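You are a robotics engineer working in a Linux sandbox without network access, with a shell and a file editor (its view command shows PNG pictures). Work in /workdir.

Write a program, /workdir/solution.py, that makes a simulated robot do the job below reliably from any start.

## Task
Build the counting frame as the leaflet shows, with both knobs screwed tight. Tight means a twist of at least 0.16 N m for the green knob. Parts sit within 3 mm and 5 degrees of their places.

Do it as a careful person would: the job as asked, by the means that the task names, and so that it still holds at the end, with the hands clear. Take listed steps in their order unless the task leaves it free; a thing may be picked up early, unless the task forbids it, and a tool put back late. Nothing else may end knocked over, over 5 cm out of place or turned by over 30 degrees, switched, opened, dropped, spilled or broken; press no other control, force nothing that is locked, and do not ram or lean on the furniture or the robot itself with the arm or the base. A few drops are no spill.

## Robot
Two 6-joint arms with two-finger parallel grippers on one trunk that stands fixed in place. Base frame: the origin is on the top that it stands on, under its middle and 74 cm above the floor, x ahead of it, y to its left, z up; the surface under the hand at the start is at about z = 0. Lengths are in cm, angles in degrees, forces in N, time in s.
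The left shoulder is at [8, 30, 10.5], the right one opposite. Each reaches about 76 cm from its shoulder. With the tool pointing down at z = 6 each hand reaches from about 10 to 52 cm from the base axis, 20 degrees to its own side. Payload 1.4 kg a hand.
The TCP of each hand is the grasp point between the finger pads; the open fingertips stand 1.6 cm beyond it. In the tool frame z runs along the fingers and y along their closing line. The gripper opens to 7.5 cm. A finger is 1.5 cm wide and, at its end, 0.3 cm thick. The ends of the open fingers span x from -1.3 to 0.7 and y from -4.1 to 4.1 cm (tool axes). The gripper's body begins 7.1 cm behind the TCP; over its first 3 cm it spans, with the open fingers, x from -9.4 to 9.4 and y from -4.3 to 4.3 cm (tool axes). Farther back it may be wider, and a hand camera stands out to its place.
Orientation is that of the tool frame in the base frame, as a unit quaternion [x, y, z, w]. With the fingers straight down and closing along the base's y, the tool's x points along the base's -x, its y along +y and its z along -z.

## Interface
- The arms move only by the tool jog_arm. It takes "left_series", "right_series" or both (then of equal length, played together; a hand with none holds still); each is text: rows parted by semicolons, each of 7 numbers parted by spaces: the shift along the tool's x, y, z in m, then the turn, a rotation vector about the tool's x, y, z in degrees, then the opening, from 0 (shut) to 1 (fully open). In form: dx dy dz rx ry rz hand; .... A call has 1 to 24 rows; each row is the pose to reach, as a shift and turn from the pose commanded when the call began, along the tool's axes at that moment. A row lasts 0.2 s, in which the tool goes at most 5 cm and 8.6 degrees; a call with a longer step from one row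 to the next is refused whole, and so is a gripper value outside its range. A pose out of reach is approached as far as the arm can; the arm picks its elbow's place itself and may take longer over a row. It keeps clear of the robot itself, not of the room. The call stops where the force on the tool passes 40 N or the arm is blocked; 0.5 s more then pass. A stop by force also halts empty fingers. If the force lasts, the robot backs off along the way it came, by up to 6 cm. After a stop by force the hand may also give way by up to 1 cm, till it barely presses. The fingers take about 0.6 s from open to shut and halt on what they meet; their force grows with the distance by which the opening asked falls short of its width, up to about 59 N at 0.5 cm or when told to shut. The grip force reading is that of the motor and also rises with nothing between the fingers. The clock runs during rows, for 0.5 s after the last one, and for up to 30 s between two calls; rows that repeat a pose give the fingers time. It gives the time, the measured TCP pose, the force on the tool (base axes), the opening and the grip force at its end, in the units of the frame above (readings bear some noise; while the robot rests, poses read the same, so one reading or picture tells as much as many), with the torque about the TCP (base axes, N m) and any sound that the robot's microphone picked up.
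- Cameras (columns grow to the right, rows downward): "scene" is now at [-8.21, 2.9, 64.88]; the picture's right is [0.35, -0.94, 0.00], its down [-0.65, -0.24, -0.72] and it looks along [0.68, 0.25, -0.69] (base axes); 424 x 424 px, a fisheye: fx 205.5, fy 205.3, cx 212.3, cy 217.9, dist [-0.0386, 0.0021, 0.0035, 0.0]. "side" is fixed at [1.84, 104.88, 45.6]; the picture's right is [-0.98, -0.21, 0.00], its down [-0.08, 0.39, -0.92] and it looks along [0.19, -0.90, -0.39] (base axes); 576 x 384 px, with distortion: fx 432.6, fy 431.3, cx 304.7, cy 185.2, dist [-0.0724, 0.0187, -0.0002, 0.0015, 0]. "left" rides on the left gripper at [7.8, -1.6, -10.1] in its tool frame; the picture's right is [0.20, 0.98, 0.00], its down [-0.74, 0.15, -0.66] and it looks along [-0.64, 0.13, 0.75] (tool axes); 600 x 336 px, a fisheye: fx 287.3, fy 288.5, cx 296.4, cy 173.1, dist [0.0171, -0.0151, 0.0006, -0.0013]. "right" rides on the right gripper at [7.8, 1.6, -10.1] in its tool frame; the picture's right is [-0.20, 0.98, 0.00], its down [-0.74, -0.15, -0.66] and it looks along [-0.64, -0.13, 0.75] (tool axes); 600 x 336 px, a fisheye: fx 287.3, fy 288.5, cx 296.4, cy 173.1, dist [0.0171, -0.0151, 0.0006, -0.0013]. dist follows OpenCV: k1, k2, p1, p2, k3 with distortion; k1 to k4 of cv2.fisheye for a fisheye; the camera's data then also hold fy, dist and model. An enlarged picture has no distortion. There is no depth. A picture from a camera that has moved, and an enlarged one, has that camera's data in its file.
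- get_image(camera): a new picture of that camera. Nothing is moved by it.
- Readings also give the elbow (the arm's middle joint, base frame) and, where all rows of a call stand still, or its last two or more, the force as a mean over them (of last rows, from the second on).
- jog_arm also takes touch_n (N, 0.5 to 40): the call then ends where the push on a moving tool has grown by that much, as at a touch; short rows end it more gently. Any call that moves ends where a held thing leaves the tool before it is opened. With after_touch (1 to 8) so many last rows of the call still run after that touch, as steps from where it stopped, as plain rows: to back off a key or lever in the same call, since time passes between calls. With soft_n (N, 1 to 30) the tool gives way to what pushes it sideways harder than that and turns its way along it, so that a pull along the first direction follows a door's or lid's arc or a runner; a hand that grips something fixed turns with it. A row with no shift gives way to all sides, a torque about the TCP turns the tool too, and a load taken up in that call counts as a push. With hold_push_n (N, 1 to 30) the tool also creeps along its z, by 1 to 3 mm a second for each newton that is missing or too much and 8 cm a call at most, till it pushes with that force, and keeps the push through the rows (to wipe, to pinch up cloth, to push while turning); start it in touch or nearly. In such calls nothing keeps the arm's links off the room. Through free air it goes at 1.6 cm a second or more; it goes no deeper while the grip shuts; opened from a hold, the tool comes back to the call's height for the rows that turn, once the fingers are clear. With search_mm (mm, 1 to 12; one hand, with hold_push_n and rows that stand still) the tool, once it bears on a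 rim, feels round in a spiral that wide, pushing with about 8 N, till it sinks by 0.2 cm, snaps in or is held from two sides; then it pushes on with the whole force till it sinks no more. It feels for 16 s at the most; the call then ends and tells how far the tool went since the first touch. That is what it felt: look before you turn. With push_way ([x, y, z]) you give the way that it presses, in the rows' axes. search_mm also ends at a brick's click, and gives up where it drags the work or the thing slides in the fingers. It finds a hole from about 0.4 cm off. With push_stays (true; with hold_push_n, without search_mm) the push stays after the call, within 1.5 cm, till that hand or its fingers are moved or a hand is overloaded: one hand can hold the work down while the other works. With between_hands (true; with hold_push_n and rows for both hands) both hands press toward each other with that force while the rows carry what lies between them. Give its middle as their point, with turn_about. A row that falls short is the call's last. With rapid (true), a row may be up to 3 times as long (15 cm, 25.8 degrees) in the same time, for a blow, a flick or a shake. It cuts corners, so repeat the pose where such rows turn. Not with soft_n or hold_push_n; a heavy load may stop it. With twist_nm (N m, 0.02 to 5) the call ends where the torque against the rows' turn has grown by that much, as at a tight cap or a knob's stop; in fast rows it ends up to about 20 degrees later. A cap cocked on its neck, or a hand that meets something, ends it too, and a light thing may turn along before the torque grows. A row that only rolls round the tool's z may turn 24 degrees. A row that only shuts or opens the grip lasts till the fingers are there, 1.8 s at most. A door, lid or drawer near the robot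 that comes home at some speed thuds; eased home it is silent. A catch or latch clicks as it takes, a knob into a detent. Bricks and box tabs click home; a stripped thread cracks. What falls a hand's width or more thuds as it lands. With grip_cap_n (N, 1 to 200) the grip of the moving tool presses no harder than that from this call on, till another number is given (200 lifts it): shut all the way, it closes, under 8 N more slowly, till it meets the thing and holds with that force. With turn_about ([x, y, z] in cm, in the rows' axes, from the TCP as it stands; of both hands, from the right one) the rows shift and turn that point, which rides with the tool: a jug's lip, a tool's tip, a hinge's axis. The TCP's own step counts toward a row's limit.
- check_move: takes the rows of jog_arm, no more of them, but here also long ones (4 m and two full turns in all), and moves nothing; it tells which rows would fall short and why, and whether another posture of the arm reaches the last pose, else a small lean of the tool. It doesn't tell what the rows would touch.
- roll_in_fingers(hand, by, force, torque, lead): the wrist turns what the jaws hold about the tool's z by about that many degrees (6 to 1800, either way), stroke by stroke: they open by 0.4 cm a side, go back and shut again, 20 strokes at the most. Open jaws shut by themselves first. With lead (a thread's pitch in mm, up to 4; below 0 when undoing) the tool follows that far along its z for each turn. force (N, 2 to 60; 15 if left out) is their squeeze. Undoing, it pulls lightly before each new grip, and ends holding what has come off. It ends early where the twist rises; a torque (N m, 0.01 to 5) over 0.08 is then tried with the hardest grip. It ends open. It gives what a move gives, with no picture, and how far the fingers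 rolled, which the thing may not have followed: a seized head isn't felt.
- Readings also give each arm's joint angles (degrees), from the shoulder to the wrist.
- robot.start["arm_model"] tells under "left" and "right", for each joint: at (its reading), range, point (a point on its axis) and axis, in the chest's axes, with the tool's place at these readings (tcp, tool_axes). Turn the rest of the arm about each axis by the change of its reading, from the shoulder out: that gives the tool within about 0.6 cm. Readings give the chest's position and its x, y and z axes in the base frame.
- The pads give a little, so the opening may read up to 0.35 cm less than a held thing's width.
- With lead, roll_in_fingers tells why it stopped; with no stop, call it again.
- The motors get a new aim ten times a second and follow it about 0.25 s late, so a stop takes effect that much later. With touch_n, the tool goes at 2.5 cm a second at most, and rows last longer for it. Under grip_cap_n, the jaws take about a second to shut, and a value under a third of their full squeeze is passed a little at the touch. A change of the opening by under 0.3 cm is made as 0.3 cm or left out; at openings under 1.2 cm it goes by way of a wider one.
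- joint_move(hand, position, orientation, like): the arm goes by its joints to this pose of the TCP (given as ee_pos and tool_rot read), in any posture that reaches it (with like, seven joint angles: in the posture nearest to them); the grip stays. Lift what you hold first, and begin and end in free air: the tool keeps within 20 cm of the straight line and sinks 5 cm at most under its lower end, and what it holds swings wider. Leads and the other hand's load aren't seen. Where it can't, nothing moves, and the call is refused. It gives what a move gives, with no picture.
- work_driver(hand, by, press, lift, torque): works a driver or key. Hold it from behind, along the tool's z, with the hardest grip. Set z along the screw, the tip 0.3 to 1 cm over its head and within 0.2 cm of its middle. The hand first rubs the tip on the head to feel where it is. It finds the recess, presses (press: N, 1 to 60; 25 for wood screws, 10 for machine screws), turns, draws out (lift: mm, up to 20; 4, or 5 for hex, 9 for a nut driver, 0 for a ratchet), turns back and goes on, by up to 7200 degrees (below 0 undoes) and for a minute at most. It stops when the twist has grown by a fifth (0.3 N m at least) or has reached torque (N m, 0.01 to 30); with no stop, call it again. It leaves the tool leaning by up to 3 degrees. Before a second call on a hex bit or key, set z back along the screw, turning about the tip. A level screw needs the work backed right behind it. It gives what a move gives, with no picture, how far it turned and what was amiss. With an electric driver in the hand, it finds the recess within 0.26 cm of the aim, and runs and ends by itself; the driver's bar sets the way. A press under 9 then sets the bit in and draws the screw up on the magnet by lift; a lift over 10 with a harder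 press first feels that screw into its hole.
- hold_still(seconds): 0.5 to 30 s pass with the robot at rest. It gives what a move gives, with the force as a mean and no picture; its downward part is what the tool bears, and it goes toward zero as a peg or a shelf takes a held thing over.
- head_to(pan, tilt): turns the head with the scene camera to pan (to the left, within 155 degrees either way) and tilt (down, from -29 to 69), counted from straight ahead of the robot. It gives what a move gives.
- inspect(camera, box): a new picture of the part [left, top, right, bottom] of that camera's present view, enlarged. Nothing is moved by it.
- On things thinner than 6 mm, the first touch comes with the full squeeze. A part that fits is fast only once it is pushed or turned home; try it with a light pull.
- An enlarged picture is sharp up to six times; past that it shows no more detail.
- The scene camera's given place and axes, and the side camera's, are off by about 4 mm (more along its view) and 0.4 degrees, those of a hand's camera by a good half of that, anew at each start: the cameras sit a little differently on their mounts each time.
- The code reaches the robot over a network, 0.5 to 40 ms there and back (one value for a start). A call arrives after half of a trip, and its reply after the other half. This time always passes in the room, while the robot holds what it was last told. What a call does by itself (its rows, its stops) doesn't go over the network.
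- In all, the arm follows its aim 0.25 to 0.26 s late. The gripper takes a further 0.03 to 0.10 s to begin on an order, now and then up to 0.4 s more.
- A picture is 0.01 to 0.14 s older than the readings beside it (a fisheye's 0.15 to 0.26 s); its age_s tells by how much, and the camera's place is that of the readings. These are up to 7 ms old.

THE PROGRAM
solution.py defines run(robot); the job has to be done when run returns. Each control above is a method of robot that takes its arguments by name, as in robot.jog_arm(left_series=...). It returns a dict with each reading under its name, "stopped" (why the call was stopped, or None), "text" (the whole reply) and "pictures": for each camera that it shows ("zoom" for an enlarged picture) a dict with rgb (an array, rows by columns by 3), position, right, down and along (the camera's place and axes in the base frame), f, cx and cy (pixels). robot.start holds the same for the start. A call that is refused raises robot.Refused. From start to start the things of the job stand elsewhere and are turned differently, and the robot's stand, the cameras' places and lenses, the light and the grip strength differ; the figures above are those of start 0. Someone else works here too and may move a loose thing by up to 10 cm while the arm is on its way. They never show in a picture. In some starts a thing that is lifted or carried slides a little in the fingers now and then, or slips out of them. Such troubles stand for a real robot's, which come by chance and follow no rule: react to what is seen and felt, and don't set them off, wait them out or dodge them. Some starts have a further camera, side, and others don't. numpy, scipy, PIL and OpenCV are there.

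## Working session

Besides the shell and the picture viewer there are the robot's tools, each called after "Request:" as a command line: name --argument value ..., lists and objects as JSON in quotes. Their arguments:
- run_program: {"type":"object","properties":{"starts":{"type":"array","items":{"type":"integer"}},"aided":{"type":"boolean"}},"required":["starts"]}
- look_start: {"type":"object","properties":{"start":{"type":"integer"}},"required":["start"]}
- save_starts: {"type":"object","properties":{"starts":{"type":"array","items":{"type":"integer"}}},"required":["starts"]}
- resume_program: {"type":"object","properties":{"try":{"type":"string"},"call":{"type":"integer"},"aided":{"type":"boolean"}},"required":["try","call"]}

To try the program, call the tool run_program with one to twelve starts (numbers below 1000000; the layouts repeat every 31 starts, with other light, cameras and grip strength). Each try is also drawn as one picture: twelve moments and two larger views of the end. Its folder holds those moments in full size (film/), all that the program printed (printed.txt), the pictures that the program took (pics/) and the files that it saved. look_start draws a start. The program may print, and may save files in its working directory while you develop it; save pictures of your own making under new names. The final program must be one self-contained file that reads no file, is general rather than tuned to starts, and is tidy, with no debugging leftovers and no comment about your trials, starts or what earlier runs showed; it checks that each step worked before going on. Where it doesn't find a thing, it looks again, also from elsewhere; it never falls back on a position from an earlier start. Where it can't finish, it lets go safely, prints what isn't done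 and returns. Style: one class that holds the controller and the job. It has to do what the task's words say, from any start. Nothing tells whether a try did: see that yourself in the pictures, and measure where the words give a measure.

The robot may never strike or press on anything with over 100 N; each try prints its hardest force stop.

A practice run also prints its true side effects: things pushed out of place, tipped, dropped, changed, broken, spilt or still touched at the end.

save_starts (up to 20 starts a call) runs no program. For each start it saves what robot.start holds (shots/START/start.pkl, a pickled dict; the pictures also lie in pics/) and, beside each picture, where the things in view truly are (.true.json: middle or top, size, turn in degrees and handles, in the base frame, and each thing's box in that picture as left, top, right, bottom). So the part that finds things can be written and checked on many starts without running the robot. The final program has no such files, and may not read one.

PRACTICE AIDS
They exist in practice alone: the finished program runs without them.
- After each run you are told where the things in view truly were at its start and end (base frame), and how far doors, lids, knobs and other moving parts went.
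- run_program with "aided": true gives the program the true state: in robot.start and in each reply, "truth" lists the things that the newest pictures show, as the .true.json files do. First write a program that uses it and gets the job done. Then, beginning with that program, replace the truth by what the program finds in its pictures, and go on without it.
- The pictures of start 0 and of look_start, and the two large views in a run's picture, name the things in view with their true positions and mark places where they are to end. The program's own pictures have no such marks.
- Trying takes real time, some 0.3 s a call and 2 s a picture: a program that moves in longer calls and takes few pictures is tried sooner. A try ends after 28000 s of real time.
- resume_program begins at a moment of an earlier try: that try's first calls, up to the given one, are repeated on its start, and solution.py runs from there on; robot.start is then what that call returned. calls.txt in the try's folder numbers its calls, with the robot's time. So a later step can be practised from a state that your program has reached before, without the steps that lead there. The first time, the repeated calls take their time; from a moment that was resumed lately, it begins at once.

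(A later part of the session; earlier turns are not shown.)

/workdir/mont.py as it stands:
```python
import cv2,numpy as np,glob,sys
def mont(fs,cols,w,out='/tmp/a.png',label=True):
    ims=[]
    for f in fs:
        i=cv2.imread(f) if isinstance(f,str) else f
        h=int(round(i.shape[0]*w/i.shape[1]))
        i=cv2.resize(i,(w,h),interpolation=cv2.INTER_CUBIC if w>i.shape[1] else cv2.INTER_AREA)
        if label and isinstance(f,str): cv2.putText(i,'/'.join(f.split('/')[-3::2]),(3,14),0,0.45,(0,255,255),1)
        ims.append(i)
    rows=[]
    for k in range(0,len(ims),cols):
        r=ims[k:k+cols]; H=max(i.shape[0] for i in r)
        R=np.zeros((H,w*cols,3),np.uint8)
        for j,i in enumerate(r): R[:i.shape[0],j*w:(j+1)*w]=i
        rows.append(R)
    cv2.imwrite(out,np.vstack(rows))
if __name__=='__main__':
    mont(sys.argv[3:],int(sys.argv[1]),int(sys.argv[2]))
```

```bash
cd /workdir && ls runs/048_start203 | head -80 | tr '\n' ' '; sed -n 225,246p runs/048_start203/log.txt | cut -c1-900; cat src/d_vision.py
```

```text
calls.txt ck_103.pkl ck_150.pkl ck_191.pkl ck_199.pkl ck_236.pkl ck_278.pkl ck_329.pkl ck_39.pkl ck_61.pkl film film.png log.pkl log.txt ov_0007_left.jpg ov_0014_right.jpg ov_0024_scene.jpg ov_0025_scene.jpg ov_0029_left.jpg ov_0036_right.jpg ov_0042_right.jpg ov_0044_right.jpg ov_0061_scene.jpg ov_0064_right.jpg ov_0068_right1.jpg ov_0068_scene.jpg ov_0070_right.jpg ov_0071_right1.jpg ov_0071_scene.jpg ov_0073_right.jpg ov_0078_right.jpg ov_0079_right1.jpg ov_0079_scene.jpg ov_0081_right.jpg ov_0082_right1.jpg ov_0082_scene.jpg ov_0091_right.jpg ov_0091_right1.jpg ov_0091_scene2.jpg ov_0095_right.jpg ov_0095_right1.jpg ov_0095_scene2.jpg ov_0100_right.jpg ov_0100_right1.jpg ov_0100_scene2.jpg ov_0103_right.jpg ov_0105_right.jpg ov_0109_right1.jpg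 ov_0109_scene.jpg ov_0111_right.jpg ov_0112_right1.jpg ov_0112_scene.jpg ov_0114_right.jpg ov_0119_right.jpg ov_0120_right1.jpg ov_0120_scene.jpg ov_0122_right.jpg ov_0126_right1.jpg ov_0126_scene.jpg ov_0133_right.jpg ov_0133_right1.jpg ov_0133_scene2.jpg ov_0138_right.jpg ov_0138_right1.jpg ov_0138_scene2.jpg ov_0142_right.jpg ov_0142_right1.jpg ov_0142_scene2.jpg ov_0147_right.jpg ov_0147_right1.jpg ov_0147_scene2.jpg ov_0150_right.jpg ov_0152_right.jpg ov_0156_right1.jpg ov_0156_scene.jpg ov_0158_right.jpg ov_0159_right1.jpg ov_0159_scene.jpg ov_0161_right.jpg ov_0166_right.jpg   [167] taken: width 0.87 grip [ 3.97 -0.01 12.45] rod 2: true [37.1, -26.8, 11.6] yaw -112.0 tilt 0 | est-true [-0.08  0.12  0.05] lean 0.1
  [168] travel right [-0.02  0.1  -0.02] rot [-0.3  0.3 -0.1] [ 64. -25. 111.  74.  89.   3.] 3.2
  [169] confirm right ('rod 2', 'base') 0.36/48 0.66/257 | 0.31/50 0.66/257 | 0.36/48 0.66/257 [-0.06  0.04 -0.02] [-0.03  0.01 -0.  ] 
  [173] confirm scene ('rod 2', 'base') 0.26/41 0.69/369 + 0.36/48 0.66/256 | 0.25/43 0.69/369 + 0.35/49 0.66/257 | 0.63/34 0.66/331 + 0.42/40 0.66/261 | 0.25/41 0.69/369 + 0.36/48 0.66/256 | 0.25/41 0.69/369 + 0.37/48 0.66/256 [ 2.15  2.75 -1.24] [-0.  0. -0.] MOVED rod 2
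  [175] settle x1 0.09 -> 0.03
  [178] confirm right ['rod 2'] 0.30/39 + 0.23/124 + 0.02/45 [ 0.1   0.01 -0.02] 
  [178] confirm right ['rod 2'] 0.30/39 + 0.23/124 + 0.02/45 | 0.29/42 + 0.23/130 + 0.03/48 | 0.30/43 + 0.22/151 + 0.07/51 [ 0.1   0.01 -0.03] 
Setback: the rod 2 is not seen in the right hand.
  [180] travel right  [-65.   0.  61.  84.  89.  -1.] 7.1
  [191] see scene f700 base:0.80/313 [ 0.01 -0.04 -0.  ] rail:0.72/153
  [191] see scene f206 base:0.49/119 [-0.02 -0.01 -0.  ] rail:0.58/81
  [191] see scene f380 base:0.84/154 [-0.  0. -0.] rail:0.80/48
  [191] see scene f454 base:0.81/166 [-0.   -0.01  0.  ] rail:0.73/152
  [191] see scene f404 
  [191] see scene f523 base:0.85/183 [-0. -0. -0.] rail:0.81/57
  [191] see scene f604 base:0.85/80 [-0. -0. -0.] rail:0.71/196
  [191] see scene f534 
SURVEY wanting []
     base: true [17.7, -16.1, 9.3] yaw 137.0 tilt 0 | est-true [-0.17  0.02 -0.  ] lean 0.0
     rail: true [28.2, -5.2, 0.9] yaw -83.0 tilt 0 | est-true [-0.12  0.1  -0.05] lean 0.0
     rod 1: true [21.3, -19.5, 8.7] yaw -65.0 tilt 0 | est-true [-0.13  0.   -0.02] lean 0.1
     rod 2: true [19.6, -59.1, 26.7] yaw 170.0 tilt 15 | est-true [ 0.27 -2.17 -1.03] lean 27.7
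    # ---- Pictures ------------------------------------------------------------------------

    def make_view(self, eye, picture):
        rgb = picture['rgb'].astype(np.float32)
        axes = np.array([picture['right'], picture['down'], picture['along']]).T
        red, green, blue = np.log(cv2.GaussianBlur(rgb, (0, 0), 0.8) + 12).transpose(2, 0, 1)
        greenness, warmth = 2 * green - red - blue, red - blue
        if eye in self.lenses:
            tint = self.lenses[eye]['tint']
        else:
            grey = (np.abs(greenness) < 0.12) & (warmth < 0.08) & (warmth > -0.3) & (green > 3.9)
            tint = float(np.median(greenness[grey])) if grey.sum() > 500 else 0.0
        return dict(eye=eye, rgb=rgb, sharp=cv2.GaussianBlur(rgb, (0, 0), 0.7), soft=cv2.GaussianBlur(rgb, (0, 0), 3.5),
                    given=pose(picture['position'], turn(turn_vector(axes))),
                    focal=np.array([picture['f'], picture.get('fy', picture['f'])]),
                    centre=np.array([picture['cx'], picture['cy']]), size=np.array(rgb.shape[1::-1]),
                    fisheye=picture['dist'] if picture.get('model') == 'fisheye' else None,
                    tint=tint, greenness=greenness - tint, warmth=warmth, level=green, paints={})

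    def picture(self, eye, points=None):
        """A new view from a camera: all of it, or enlarged round some points."""
        if points is None:
            picture = self.robot.get_image(camera=eye)['pictures'][eye]
        else:
            lens = self.lenses[eye]
            pixels = self.project(lens, self.where(eye + ' eye'), np.reshape(points, (-1, 3)))
            pixels = np.clip(pixels, 0, lens['size'])
            half = np.clip(np.ptp(pixels, axis=0).max() / 2 + 10, lens['size'].max() / 12, lens['size'].min() / 2 - 1)
            middle = np.clip((pixels.min(0) + pixels.max(0)) / 2, half, lens['size'] - half)
            box = [int(value) for value in np.concatenate([middle - half, middle + half])]
            picture = self.robot.inspect(camera=eye, box=box)['pictures']['zoom']
        view = self.make_view(eye, picture)
        if eye == 'scene':
            self.head = view['given']
        else:
            arm = self.arms[eye]
            arm['angles'] = self.motor_angles(eye, view['given'] @ inverse(arm['mount']), arm['angles'])
        return view

    def turn_head(self, point):
        offset = np.asarray(point) - self.head[:3, 3]
        pan, tilt = heading(offset), np.degrees(np.arctan2(-offset[2], np.hypot(*offset[:2])))
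        if unit(offset) @ self.head[:3, 2] < np.cos(np.radians(12)):
            self.take_reading(self.robot.head_to(pan=float(pan), tilt=float(min(tilt, 68))))
            self.take_reading(self.robot.hold_still(seconds=0.5))
            self.picture('scene')
            self.loosen('scene eye', [0.02, 0.02, 0.02, 0.03, 0.03, 0.03])

    def head_view(self, points):
        self.turn_head((np.min(points, axis=0) + np.max(points, axis=0)) / 2)
        return self.picture('scene', points)

    @staticmethod
    def project(lens, camera, points):
        local = (points - camera[:3, 3]) @ camera[:3, :3]
        if lens['fisheye'] is None:
            return lens['centre'] + lens['focal'] * local[..., :2] / np.maximum(local[..., 2:], 1e-3)
        radius = np.linalg.norm(local[..., :2], axis=-1, keepdims=True) + 1e-9
        angle = np.arctan2(radius, local[..., 2:])
        bent = angle * np.polyval(np.append(lens['fisheye'][::-1], 1), np.minimum(angle ** 2, 2))
        return lens['centre'] + lens['focal'] * local[..., :2] / radius * bent

    @staticmethod
    def sample(image, pixels):
        grid = pixels.reshape(-1, pixels.shape[-2], 2).astype(np.float32)
        values = cv2.remap(image, grid, None, cv2.INTER_LINEAR, borderMode=cv2.BORDER_REPLICATE)
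        return values.reshape(pixels.shape[:-1] + image.shape[2:])

    @staticmethod
    def paint_map(view, paint):
        """How well each pixel's colour fits a paint, from 0 to 1."""
        if paint not in view['paints']:
            def rise(values, low, high):
                return np.clip((values - low) / (high - low), 0, 1)
            green, warm, level = view['greenness'], view['warmth'], view['level']
            view['paints'][paint] = {
                'wood': lambda: rise(green, 0.0, 0.07) * rise(green, 0.38, 0.24) * rise(warm - np.maximum(green, 0.1), -0.02, 0.09),
                'red': lambda: rise(green, -0.2, -0.4) * rise(warm, 0.15, 0.4),
                'yellow': lambda: rise(green, 0.2, 0.4) * rise(warm, 0.3, 0.6),
                'blue': lambda: rise(warm, -0.3, -0.55),
                'green': lambda: rise(green, 0.2, 0.45) * rise(warm, 0.35, 0.15),
                'dark': lambda: rise(np.abs(green), 0.25, 0.12) * rise(warm, 0.3, 0.15) * rise(level, 5.1, 4.8),
                'steel': lambda: rise(np.abs(green), 0.25, 0.12) * rise(warm, 0.2, 0.05),
                'hole': lambda: rise(cv2.blur(level, (45, 45)) - level, 0.1, 0.4),
                'white': lambda: rise(np.abs(green), 0.12, 0.06) * rise(warm, 0.2, 0.1) * rise(level, 4.6, 4.85),
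            }[paint]().astype(np.float32)
        return view['paints'][paint]

    # ---- Tracking by outlines ------------------------------------------------------------

    def placed_solids(self):
        solids = []
        for name, thing in self.things.items():
            frame, standing = self.where(name), thing['kind'] == 'rod' and thing['parent'] is None
            solids += [(name, frame, part) for part in SHAPES['standing rod' if standing else thing['kind']]]
        return solids

    @staticmethod
    def hidden(eye, points, solids, owners):
        """Which points lie behind one of the solids, other than the one that they belong to."""
        result = np.zeros(len(points), bool)
        rays = points - eye
        lengths = np.linalg.norm(rays, axis=1)
        for index, (_, frame, part) in enumerate(solids):
            if part['flat']:
                continue
            middle = carry(frame, part['middle']) - eye
            near = np.linalg.norm(np.cross(rays, middle), axis=1) < (np.linalg.norm(part['half']) + 0.2) * lengths
            near = np.flatnonzero(near & ~result & (owners != index))
            planes = part['planes']
            room = 0.06 - planes[:, :3] @ carry(inverse(frame), eye) - planes[:, 3]
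            slopes = rays[near] @ frame[:3, :3] @ planes[:, :3].T + 1e-9
            enter = np.where(slopes < 0, room / slopes, 0).max(1)
            leave = np.where(slopes > 0, room / slopes, 9).min(1)
            result[near] = (enter < leave) & (enter < 1)
        return result

    def behind_arms(self, eye, points):
        """Which points lie behind an arm or the body of a hand."""
        balls = np.vstack([np.hstack([limbs, tool[:, :BODY_BALLS]])[0]
                           for limbs, tool in (self.arm_balls(hand, self.true_angles(hand)) for hand in HANDS)])
        centres, radii = balls[:, :3] - eye, balls[:, 3]
        squares, along = np.sum(centres ** 2, axis=1), unit(points - eye) @ centres.T
        between = (along > 0) & (along < np.linalg.norm(points - eye, axis=1)[:, None]) & (squares > (radii + 3) ** 2)
        return np.any(between & (squares - along ** 2 < radii ** 2), axis=1)

    def outline(self, view, names, spacing=5):
        """Points on the visible outlines of things, with their outward directions and their owners."""
        camera = self.where(view['eye'] + ' eye')
        eye = camera[:3, 3]
        solids = self.placed_solids()
        found = [np.zeros((0, 7))]
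        for index, (name, frame, part) in enumerate(solids):
            if name not in names or part['paint'] is None:
                continue
            corners = carry(frame, part['points'])
            rays = unit(corners - eye)
            ahead = unit(rays.mean(0))
            if (rays @ ahead).min() < 0.1 or (rays @ camera[:3, 2]).max() < 0.3:
                continue
            across = unit(np.cross(ahead, [0.31, 0.53, 0.79]))
            flat = rays @ np.array([across, np.cross(ahead, across)]).T / (rays @ ahead)[:, None]
            ring = cv2.convexHull((1000 * flat).astype(np.float32), returnPoints=False)[:, 0]
            after = np.roll(ring, -1)
            run = np.append(0, np.cumsum(np.linalg.norm(rays[after] - rays[ring], axis=1))) * view['focal'][0]
            count = int(np.clip(run[-1] / spacing, 12, 1500))
            at = np.interp((np.arange(count) + 0.5) * run[-1] / count, run, np.arange(len(run)))
            side = at.astype(int)
            first, second = corners[ring[side]], corners[after[side]]
            weight = (at - side) / np.linalg.norm(second - eye, axis=1)
            weight /= weight + (1 - at + side) / np.linalg.norm(first - eye, axis=1)
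            outward = unit(np.cross(first - eye, second - eye))
            outward *= -np.sign(outward @ ahead)[:, None]
            found.append(np.column_stack([first + weight[:, None] * (second - first), outward, np.full(count, index)]))
        found = np.vstack(found)
        pixels = self.project(view, camera, found[:, :3])
        found = found[np.all((pixels > 4) & (pixels < view['size'] - 5), axis=1)
                      & (unit(found[:, :3] - eye) @ camera[:3, 2] > 0.45)]
        owners = found[:, 6].astype(int)
        edge = dict(points=found[:, :3], outward=found[:, 3:6], owners=owners,
                    names=np.array([name for name, _, _ in solids])[owners],
                    paints=np.array([str(part['paint']) for _, _, part in solids])[owners])
        nearer = 0.5 * np.array([part['flat'] for _, _, part in solids])[owners, None] * unit(eye - edge['points'])
        seen = ~self.hidden(eye, edge['points'] + nearer, solids, owners) & ~self.behind_arms(eye, edge['points'])
        return {key: values[seen] for key, values in edge.items()}

    def linearise(self, view, edge):
        """The outline's pixels, their outward normals, and how the filter's errors would move them."""
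        camera, points = self.where(view['eye'] + ' eye'), edge['points']
        pixels = self.project(view, camera, points)
        slopes = np.stack([(self.project(view, camera, points + 1e-4 * axis) - pixels) * 1e4 for axis in np.eye(3)], 2)
        along = unit((slopes @ np.cross(edge['outward'], points - camera[:3, 3])[..., None])[..., 0])
        normals = np.column_stack([-along[:, 1], along[:, 0]])
        normals *= np.sign(np.einsum('ni,nij,nj->n', normals, slopes, edge['outward']))[:, None]
        by_twist = np.concatenate([slopes, np.cross(points[:, None], slopes)], 2)
        flow = np.zeros((len(points), 2, len(self.cov)))
        own = self.sway(view['eye'] + ' eye')
        for name in set(edge['names']):
            flow[edge['names'] == name] = by_twist[edge['names'] == name] @ (self.sway(name) - own)
        return pixels, normals, flow

    def paint_at(self, view, paints, pixels):
        """The fit of each outline point's paint at its row of pixels."""
        values = np.zeros(pixels.shape[:-1], np.float32)
        for paint in set(paints):
            values[paints == paint] = self.sample(self.paint_map(view, paint), pixels[paints == paint])
        return values

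    def search(self, view, names, root):
        """Tries out many likely errors and returns those under which the outlines fit the colours best."""
        edge = self.outline(view, names)
        if len(edge['points']) < 8:
            return np.zeros(len(root))
        chosen = self.random.permutation(len(edge['points']))[:350]
        edge = {key: values[chosen] for key, values in edge.items()}
        pixels, normals, flow = self.linearise(view, edge)
        spreads = flow.reshape(-1, len(root)) @ root
        sizes, modes = np.linalg.eigh(spreads.T @ spreads / len(pixels))
        sizes = np.sqrt(np.abs(sizes[::-1]))
        modes = root @ modes[:, ::-1][:, :min(8, np.sum(sizes > 1.2))]
        count = modes.shape[1]
        if not count:
            return np.zeros(len(root))
        moves = (flow @ modes).astype(np.float32)
        best, spread = np.zeros((1, count)), 1.4 * (sizes[:count] / sizes[0]) ** 0.5
        for scale in (1, 0.5, 0.25, 0.12, 0.06):
            tries = best[self.random.integers(len(best), size=700)]
            tries = np.vstack([best, tries + self.random.normal(size=tries.shape) * scale * spread])
            shifted = pixels[:, None] + (moves @ tries.T.astype(np.float32)).transpose(0, 2, 1)
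            step = max(2.5, 0.25 * scale * sizes[0]) * normals[:, None]
            fit = self.paint_at(view, edge['paints'], shifted - step) - self.paint_at(view, edge['paints'], shifted + step)
            score = 60 * fit.mean(0) - 0.5 * np.sum(tries ** 2, axis=1)
            best, spread = tries[np.argsort(-score)[:12]], 1.4 * (sizes[0] / sizes[:count]) ** 0.5
        return modes @ best[0]

    def find_edges(self, view, edge, pixels, normals, reach, size):
        """Along each normal, the offset of the likeliest edge and how far it can be trusted."""
        offsets = np.arange(-np.ceil(reach.max()) - 1, np.ceil(reach.max()) + 1.1, 0.5)

        def line(shift):
            return pixels[:, None] + (offsets + shift)[..., None] * normals[:, None]

        along = 1.5 * np.column_stack([-normals[:, 1], normals[:, 0]])[:, None]
        sharp, soft = (sum(self.sample(image, line(0.5) + side * along) - self.sample(image, line(-0.5) + side * along)
                           for side in (-1, 0, 1)) / 3 for image in (view['sharp'], view['soft']))
        change = sharp - soft
        change = 2.5 * change - 1.5 * change.mean(2, keepdims=True)
        strength = 1.35 * np.linalg.norm(change, axis=2) / (self.sample(view['soft'], line(0)).mean((1, 2))[:, None] + 20)
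        strength *= np.sum(sharp * (sharp - soft), axis=2) > 0
        # Lacquer mirrors the room at its rim and shows its colour only farther in.
        rim = np.where(np.isin(edge['paints'], LACQUERS), 0.2 * size, 0)[:, None]
        inside = np.max([self.paint_at(view, edge['paints'], line(-depth)) for depth in (2, 2 + rim / 2, 3 + rim)], axis=0)
        paint = (inside * (1 - 0.6 * self.paint_at(view, edge['paints'], line(3))))[:, 1:-1]
        before, peak, after = strength[:, :-2], strength[:, 1:-1], strength[:, 2:]
        trust = (peak >= before) * (peak > after) * peak ** 2 / (peak ** 2 + 0.07 ** 2) * paint
        offsets = offsets[1:-1]
        pick = np.arange(len(pixels)), np.argmax(trust * peak ** 0.3 * np.exp(-(offsets / reach[:, None]) ** 2), axis=1)
        bend = np.minimum(before[pick] - 2 * peak[pick] + after[pick], -1e-6)
        return offsets[pick[1]] + np.clip(0.25 * (before[pick] - after[pick]) / bend, -0.5, 0.5), trust[pick]

    def track(self, view, names=None):
        """Updates the filter from the outlines in a view. Returns the share of each outline that was found."""
        if names is None:
            names = [name for name in self.things if name in self.slots]
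        values, vectors = np.linalg.eigh(self.cov)
        root = (vectors * np.sqrt(np.abs(values)))[:, values > 1e-7]
        total = self.search(view, names, root)
        self.correct(total)
        support, count = {}, root.shape[1]
        for reach in (10, 7, 5, 3.5, 2.5, 2.5):
            edge = self.outline(view, names)
            if len(edge['points']) < 8:
                break
            pixels, normals, flow = self.linearise(view, edge)
            rates = np.einsum('ni,nij->nj', normals, flow)
            eye = self.where(view['eye'] + ' eye')[:3, 3]
            size = view['focal'][0] / np.linalg.norm(edge['points'] - eye, axis=1)       # pixels to the cm
            scale = max(1, np.median(size) / 35)
            reach = np.minimum(np.maximum(4 * np.linalg.norm(rates @ root, axis=1), 3.5 * scale), reach * scale)
            offsets, trust = self.find_edges(view, edge, pixels, normals, reach, size)
            offsets += rates @ total
            # In any one view, each solid may look a little too large or small, and a little shifted.
            quirks = np.column_stack([np.hypot(0.35, 0.015 * size), normals * np.hypot(0.15, 0.015 * size)[:, None]])
            owned = edge['owners'][:, None] == np.unique(edge['owners'])
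            design = np.hstack([rates @ root, (owned[:, :, None] * quirks[:, None]).reshape(len(pixels), -1)])
            misfit = offsets - rates @ total
            for _ in range(3):
                weights = trust / (1 + (misfit / (0.45 * reach)) ** 2) ** 2
                weighted = design.T * (weights / (0.7 ** 2 + (0.03 * size) ** 2))
                information = weighted @ design + np.eye(len(weighted))
                solution = np.linalg.solve(information, weighted @ offsets)
                misfit = offsets - design @ solution
            self.correct(root @ solution[:count] - total)
            total = root @ solution[:count]
            self.cov = root @ np.linalg.inv(information)[:count, :count] @ root.T
            support = {str(name): (float(weights[edge['names'] == name].mean()), int(np.sum(edge['names'] == name)))
                       for name in set(edge['names'])}
        return support

    def explain(self, views, names, scales):
        """Tracks some views under each guess at which of some things has moved, and how far, and keeps the best guess.

        Returns the thing that has moved, if any, and for each thing its support in all views and its least belief in one.
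        """
        before, best = self.snapshot(), (-1,)
        for moved, scale in [(None, 0), *product(names, scales)]:
            self.restore(before)
            if moved and self.things[moved]['parent'] in HANDS:
                self.loosen(moved, scale * SLIDE, self.where(self.things[moved]['parent']) @ pose(SEAT))
            elif moved:
                self.loosen(moved, scale ** 0.5 * NUDGE)
            supports, pooled, least = [self.track(view) for view in views], {}, {}
            for name in names:
                shares, counts = np.minimum([support.get(name, (0, 0)) for support in supports], 60).T
                pooled[name] = shares @ counts / max(counts.sum(), 1), counts.sum()
                least[name] = self.belief(shares, counts).min()
            score = sum(self.belief(*found) for found in pooled.values()) - 0.07 * scale ** 0.5
            if score > best[0]:
                best = (score, moved, pooled, least, self.snapshot())
        self.restore(best[4])
        return best[1:4]

    @staticmethod
    def belief(share, count):
        """The share of an outline that was found, drawn toward a middling one where few points are in view."""
        return (share * count + 0.4 * 8) / (count + 8)

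    def shows(self, view, name, least=0.3):
        """Tracks a view and tells whether a thing is plain to see in it."""
        share, count = self.track(view).get(name, (0, 0))
        return count >= 6 and share > least

    def watch(self, hand, *names):
        """Makes sure of some things with a hand's camera, and with the head's too where that leaves a doubt.

        A rod always does, as one view tells little of how it leans.
        """
        if 'base' in names:
            self.loosen('base', CREEP)
        view, before = self.picture(hand), self.snapshot()
        moved, support, _ = self.explain([view], names, [1])
        doubtful = [name for name in names
                    if name == moved or support[name][0] < 0.3 or support[name][1] < 20 or self.things[name]['kind'] == 'rod']
        if doubtful:
            self.restore(before)
            views = [self.head_view(np.vstack([self.corners(name) for name in doubtful])), view]
            before = self.snapshot()
            support = self.explain(views, names, [1, 3])[1]
            for name in names:
                if self.belief(*support[name]) < 0.23 and self.things[name]['parent'] not in HANDS:
                    self.restore(before)
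                    raise RuntimeError(f'the {name} is not where it was')

    def look(self, hand):
        self.track(self.picture(hand))

    def peer(self, hand, points):
        """Looks closely, with a hand's camera and the head's, at the part in that hand and round some points."""
        name, points = self.arms[hand]['held'], (points[:, None] + [[3, 3, 3], [-3, -3, -3]]).reshape(-1, 3)
        views = [self.picture(hand), self.picture(hand, points), self.head_view(points)]
        before = self.snapshot()
        if self.explain(views, [name], [])[2][name] < 0.22:
            self.restore(before)
            if self.explain(views, [name], [1, 3])[2][name] < 0.12 - 0.04 * self.setbacks:
                self.restore(before)
                raise RuntimeError(f'the {name} is not seen in the {hand} hand')

    def corners(self, name):
        return carry(self.where(name), np.vstack([part['points'] for part in SHAPES[self.things[name]['kind']]]))
```

```bash
cd /workdir && ls runs/048_start203/ov_01[67]* runs/048_start203/ov_020*; python3 mont.py 3 600 runs/048_start203/ov_0169_right.jpg runs/048_start203/ov_0173_right1.jpg runs/048_start203/ov_0173_scene.jpg runs/048_start203/ov_0126_scene.jpg runs/048_start203/ov_0178_scene2.jpg runs/048_start203/ov_0178_right1.jpg; cat harness.py
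```

```text
runs/048_start203/ov_0161_right.jpg
runs/048_start203/ov_0166_right.jpg
runs/048_start203/ov_0167_right1.jpg
runs/048_start203/ov_0167_scene.jpg
runs/048_start203/ov_0169_right.jpg
runs/048_start203/ov_0173_right1.jpg
runs/048_start203/ov_0173_scene.jpg
runs/048_start203/ov_0178_right.jpg
runs/048_start203/ov_0178_right1.jpg
runs/048_start203/ov_0178_scene2.jpg
runs/048_start203/ov_0202_right.jpg
runs/048_start203/ov_0206_right1.jpg
runs/048_start203/ov_0206_scene.jpg
"""development aids: logging, truth, overlays"""
import sys, time, pickle, json, os
sys.path.insert(0,'/workdir')
from core import *
import core
np.set_printoptions(precision=2,suppress=True,linewidth=170)
class Link:
    def __init__(s,robot):
        s._r=robot; s.start=robot.start; s.Refused=robot.Refused; s.n=0; s.log=[]; s.truth=robot.start.get('truth'); s.t=0
    def __getattr__(s,name):
        def call(**k):
            t0=time.time(); r=getattr(s._r,name)(**k); s.n+=1; r['real']=time.time()-t0; r['wall']=time.time()
            if r.get('truth'): s.truth=r['truth']
            s.t=r.get('t',s.t)
            s.log.append((s.n,name,k,{a:b for a,b in r.items() if a not in('pictures',)}))
            if name in('jog_arm','joint_move','roll_in_fingers'):
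                extra=[l for l in r['text'].split('\n') if not l.startswith(('left_','right_','chest','head','t:','truth')) and 'allow a turn' not in l and 'stops so far' not in l and 'mean' not in l]
                if extra or r['stopped']: print(f'  [{s.n}] !!',r['stopped'],extra)
            return r
        return call
class Dev(FrameBuilder):
    shots=True
    def __init__(s,robot,resume=None):
        link=robot if isinstance(robot,Link) else Link(robot)
        if resume:
            d=pickle.load(open(resume,'rb')); link.n=d.pop('_n'); s.__dict__.update(d); s.robot=link; s.turned={-9.8:0,9.8:0}|s.turned; s.__dict__.setdefault('setbacks',0); [(a.setdefault('engaged',False),a.setdefault('snags',[])) for a in s.arms.values()]
        else: super().__init__(link)
    def checkpoint(s,tag):
        d={k:v for k,v in s.__dict__.items() if k!='robot'}; d['_n']=s.robot.n
        pickle.dump(d,open(f'ck_{s.robot.n}.pkl','wb')); print(f'== {tag}: call {s.robot.n} t={s.robot.t}')
    def save(s): pickle.dump(s.robot.log,open('log.pkl','wb'))
    def overlay(s,view,names=None):
        im=np.clip(view['rgb'][:,:,::-1],0,255).astype(np.uint8).copy()
        e=s.outline(view,names or [n for n in s.things if n in s.slots])
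        for u in s.project(view,s.where(view['eye']+' eye'),e['points']): cv2.circle(im,tuple(int(x) for x in np.round(u*8)),6,(255,0,255),-1,cv2.LINE_AA,3)
        return im
    def track(s,view,names=None,**k):
        if getattr(s,'dump',False):
            pickle.dump({k:v for k,v in s.__dict__.items() if k!='robot'}|{'_n':s.robot.n,'_names':names,'_view':{k:(v.astype(np.uint8) if k=='rgb' else v) for k,v in view.items() if k in('rgb','eye','given','focal','centre','fisheye')}},open(f'tr_{s.robot.n:04d}.pkl','wb'))
        r=super().track(view,names,**k)
        if s.shots: cv2.imwrite(f'ov_{s.robot.n:04d}_{view["eye"]}.jpg',s.overlay(view,names),[1,88])
        return r
    def from_truth(s,tr,noise=0):
        cnt={}; rods=[]; beads=[]
        for t in tr:
            n=t['name']; c=np.array(t['centre'],float); y=t['yaw']
            if 'base' in n: s.put('base','base',upright([c[0],c[1],0],y),[.1,.1,0,0,0,.5])
            elif 'rail' in n: s.put('rail','rail',upright([c[0],c[1],0],y),[.1,.1,0,0,0,.5])
            elif 'tray' in n: pass
            elif 'rod' in n: rods.append((c,y))
            else:
                k='knob' if 'knob' in n else n.split()[0]; cnt[k]=cnt.get(k,0)+1
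                s.put(f'{k} {cnt[k]}',k,upright(c),[.1,.1,0,0,0,0])
                if k!='knob': beads.append((c,y))
        if beads: m=np.mean([c for c,y in beads],0); s.put('tray','tray',upright([m[0],m[1],0],beads[0][1]),[0]*6)
        m=np.mean([c for c,y in rods],0); s.put('holder','holder',upright([m[0],m[1],0],heading(rods[-1][0]-rods[0][0])),[0]*6)
        for i,(c,y) in enumerate(rods): s.put(f'rod {i+1}','rod',upright([c[0],c[1],.5]),[.3,.3,0,2,2,0])
    def true_of(s,name):
        w=s.where(name); kind=s.things[name]['kind']; key={'base':'base','rail':'rail','rail on edge':'rail','rod':'rod','knob':'knob'}.get(kind,kind)
        c=carry(w,{'base':[0,0,9.3],'rail':[0,0,.85],'rail on edge':[0,0,1.6],'rod':[0,0,8]}.get(kind,[0,0,0]))
        ts=[t for t in s.robot.truth or [] if key in t['name']]
        if not ts: return None
        t=min(ts,key=lambda t:np.linalg.norm(c-t['centre']))
        return f"{name}: true {t['centre']} yaw {t['yaw']} tilt {t['tilt']} | est-true {c-t['centre']} lean {lean(w):.1f}"

class T(Dev):
    """prints what happens"""
    focus='base'; t0=time.time(); allswings=False; skip=()
    def steps_left(s): return [x for x in super().steps_left() if not any(k in x[0] for k in s.skip)]
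    def say(s,*a): print(f'  [{s.robot.n}]',*a,flush=True)
    def truth_of(s,name):
        if name not in s.things: return ''
        r=s.true_of(name); return r or ''
    def track(s,view,names=None):
        a={n:s.where(n)[:3,3] for n in(s.focus,'base') if n in s.things}
        sup=super().track(view,names)
        s.say('see',view['eye'],f'f{view["focal"][0]:.0f}',' '.join(f'{k}:{v[0]:.2f}/{v[1]}'+(f' {s.where(k)[:3,3]-a[k]}' if k in a else '') for k,v in sorted(sup.items()) if k in a or k=='rail' or v[0]<.25 and v[1]>10))
        return sup
    def explain(s,views,names,scales):
        log=[]; a={n:s.where(n)[:3,3] for n in names}; dv=views[0]
        def tr(view,_=None):
            r=FrameBuilder.track(s,view); log.append(' '.join(f'{r.get(n,(0,0))[0]:.2f}/{r.get(n,(0,0))[1]}' for n in names)); return r
        s.pre_dump(views[0],names); s.track=tr; r=None
        try: r=super().explain(views,names,scales); return r
        finally:
            del s.track; view=views[0]; k=len(views)
            for i,v in enumerate(views): cv2.imwrite(f'ov_{s.robot.n:04d}_{v["eye"]}{i or ""}.jpg',s.overlay(v),[1,88])
            s.say('confirm',view['eye'],names,' | '.join(' + '.join(log[i:i+k]) for i in range(0,len(log),k)),*[s.where(n)[:3,3]-a[n] for n in names],'MOVED '+r[0] if r and r[0] else '')
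    def pre_dump(s,view,doubts):
        if getattr(s,'dump',False): pickle.dump({k:v for k,v in s.__dict__.items() if k!='robot'}|{'_n':s.robot.n,'_doubts':doubts,'_view':{k:(v.astype(np.uint8) if k=='rgb' else v) for k,v in view.items() if k in('rgb','eye','given','focal','centre','fisheye')}},open(f'tr_{s.robot.n:04d}.pkl','wb'))
    def shows(s,view,name,least=.3):
        r=s.track(view).get(name,(0,0)); s.say('shows',view['eye'],name,np.round(r,2)); return r[1]>=6 and r[0]>least
    def err(s,hand,goal):
        w=s.where(hand); return f'{w[:3,3]-goal[:3,3]} rot {turn_vector(w[:3,:3]@goal[:3,:3].T).round(1)}'
    def settle(s,hand,posture,points,within):
        n=s.robot.n; e=s.astray(hand,posture,points); super().settle(hand,posture,points,within); s.say(f'settle x{s.robot.n-n} {e:.2f} -> {s.astray(hand,posture,points):.2f}')
    def nod(s,hand,angle):
        r=super().nod(hand,angle); s.say(f'nod short {r:.2f} F',s.reading[hand+'_wrist_force'],s.truth_of(s.focus)); return r
    def glide(s,hand,goal,*a,**k):
        r=super().glide(hand,goal,*a,**k); s.say('glide',s.err(hand,goal),'F',s.reading[hand+'_wrist_force']); return r
    def travel(s,hand,goal):
        t=time.time(); super().travel(hand,goal); s.say('travel',hand,s.err(hand,goal) if np.ndim(goal)==2 else '',s.arms[hand]['angles'].round(),round(time.time()-t,1))
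    def approach(s,hand,name,tool):
        s.focus=name; print('APPROACH',hand,name,tool[:3,3],'tilt',round(180-lean(tool))); super().approach(hand,name,tool); s.say('at',s.truth_of(name))
    def take(s,hand,name,tool):
        super().take(hand,name,tool); s.say('taken: width',s.width(hand),'grip',s.things[name]['pose'][:3,3],s.truth_of(name))
    def poise(s,hand,*a):
        r=super().poise(hand,*a); s.say('poised',s.truth_of(s.focus),'| base',s.truth_of('base').split('|')[-1]); return r
    def swing(s,hand,point,grip,az,**k):
        r=super().swing(hand,point,grip,az,**k)
        if 'push' in k or s.allswings: s.say('swing',k.get('push'),round(s.turned.get(s.things[s.focus]['pose'][0,3],0)),r,np.round([az[0],az[-1]]),'M',s.reading[hand+'_torque'],'F',s.reading[hand+'_wrist_force'],f'z {s.where(s.focus)[2,3]:.2f}',s.truth_of(s.focus).split(': ')[-1],s.truth_of('base').split(': ')[-1].split('|')[0])
        return r
    def enter(s,hand,goal,plan,spots,press):
        n=[0]
        def p(*a): n[0]+=1; return press(*a)
        try: super().enter(hand,goal,plan,spots,p)
        finally:
            if n[0]>1: print('NOTE tries',n[0])
    def take_stock(s):
        if not s.__dict__.pop('resumed',False): super().take_stock()
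    def survey(s):
        super().survey(); print('SURVEY wanting',s.wanting())
        for n in s.named(*HANDLING): print('    ',s.truth_of(n) or (n,s.where(n)[:3,3]))
    def step(s,f,*a):
        s.checkpoint(f'{f.__name__}{a} real {time.time()-s.t0:.0f}'); f(*a); print('  done',s.truth_of(s.focus))
    def fit_rod(s,*a): s.step(super().fit_rod,*a)
    def thread_bead(s,*a): s.step(super().thread_bead,*a)
    def fit_rail(s,*a): s.step(super().fit_rail,*a)
    def start_knob(s,*a): s.step(super().start_knob,*a)
    def tighten(s,*a): s.step(super().tighten,*a)
    def shift_base(s,*a):
        s.checkpoint('shift_base'); b=s.truth_of('base').split('|')[0]; super().shift_base(*a); print('NOTE shift',a[0],a[2],a[1][-1][:2,3]-a[1][0][:2,3],round(heading(a[1][-1][:3,0])-heading(a[1][0][:3,0])),b[10:],'>',s.truth_of('base')[10:])
class Tee:
    def __init__(s): s.f=open('log.txt','w'); s.o=sys.stdout; s.buf=''; s.last=''
    def write(s,t):
        s.f.write(t); s.buf+=t
        while '\n' in s.buf:
            l,s.buf=s.buf.split('\n',1)
            if l.startswith('=='): s.last=l[3:].split(' real')[0]+' @'+l.split('call ')[-1].split()[0]
            if l.startswith(('Setback','Not done','The counting','real time','NOTE')) or '!!' in l and 'heard: thud' not in l: s.o.write(f'{l[:170]} [{s.last}]\n')
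    def flush(s): s.f.flush()
def go(robot,resume=None,dump=False,skip=(),cls=None):
    sys.stdout=tee=Tee()
    d=(cls or T)(robot,resume=resume); d.dump=dump; d.skip=skip
    try:
        if resume: d.resumed=True; d.work(); d.finish()
        else: d.build()
    finally:
        d.save(); print('real time',round(time.time()-T.t0),'calls',d.robot.n,'t',d.robot.t); tee.flush(); sys.stdout=tee.o

def go_fresh(robot,start,dump=True,cls=None,turned=None):
    """resume an unlogged try: a new controller, from the saved start and the present readings"""
    link=Link(robot); now=robot.start; link.start=pickle.load(open(f'/workdir/shots/{start}/start.pkl','rb'))
    d=(cls or T)(link); d.dump=dump; link.truth=now.get('truth')
    for h in HANDS: d.track(d.make_view(h,link.start['pictures'][h]),[h+' finger+',h+' finger-'])
    d.take_reading(now)
    for h,a in d.arms.items(): a['command']=d.read_pose(h); a['opening']=d.width(h)
    d.picture('scene')
    try:
        for h in HANDS: d.withdraw(h); d.park(h)
        d.turn_head([25,5,0]); d.picture('scene'); t=[t for t in link.truth if 'base' in t['name']][0]
        d.put('base','base',upright([*t['centre'][:2],0],t['yaw']),[.7,.7,0,0,0,2])
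        for kind,x,z in PLACES: d.put_on_base(d.spare_name(kind),kind,x,z)
        d.take_stock(); d.turned.update(turned or {}); d.resumed=True; d.work(); d.finish()
    finally:
        d.save(); print('real time',round(time.time()-T.t0),'calls',d.robot.n,'t',d.robot.t)
```

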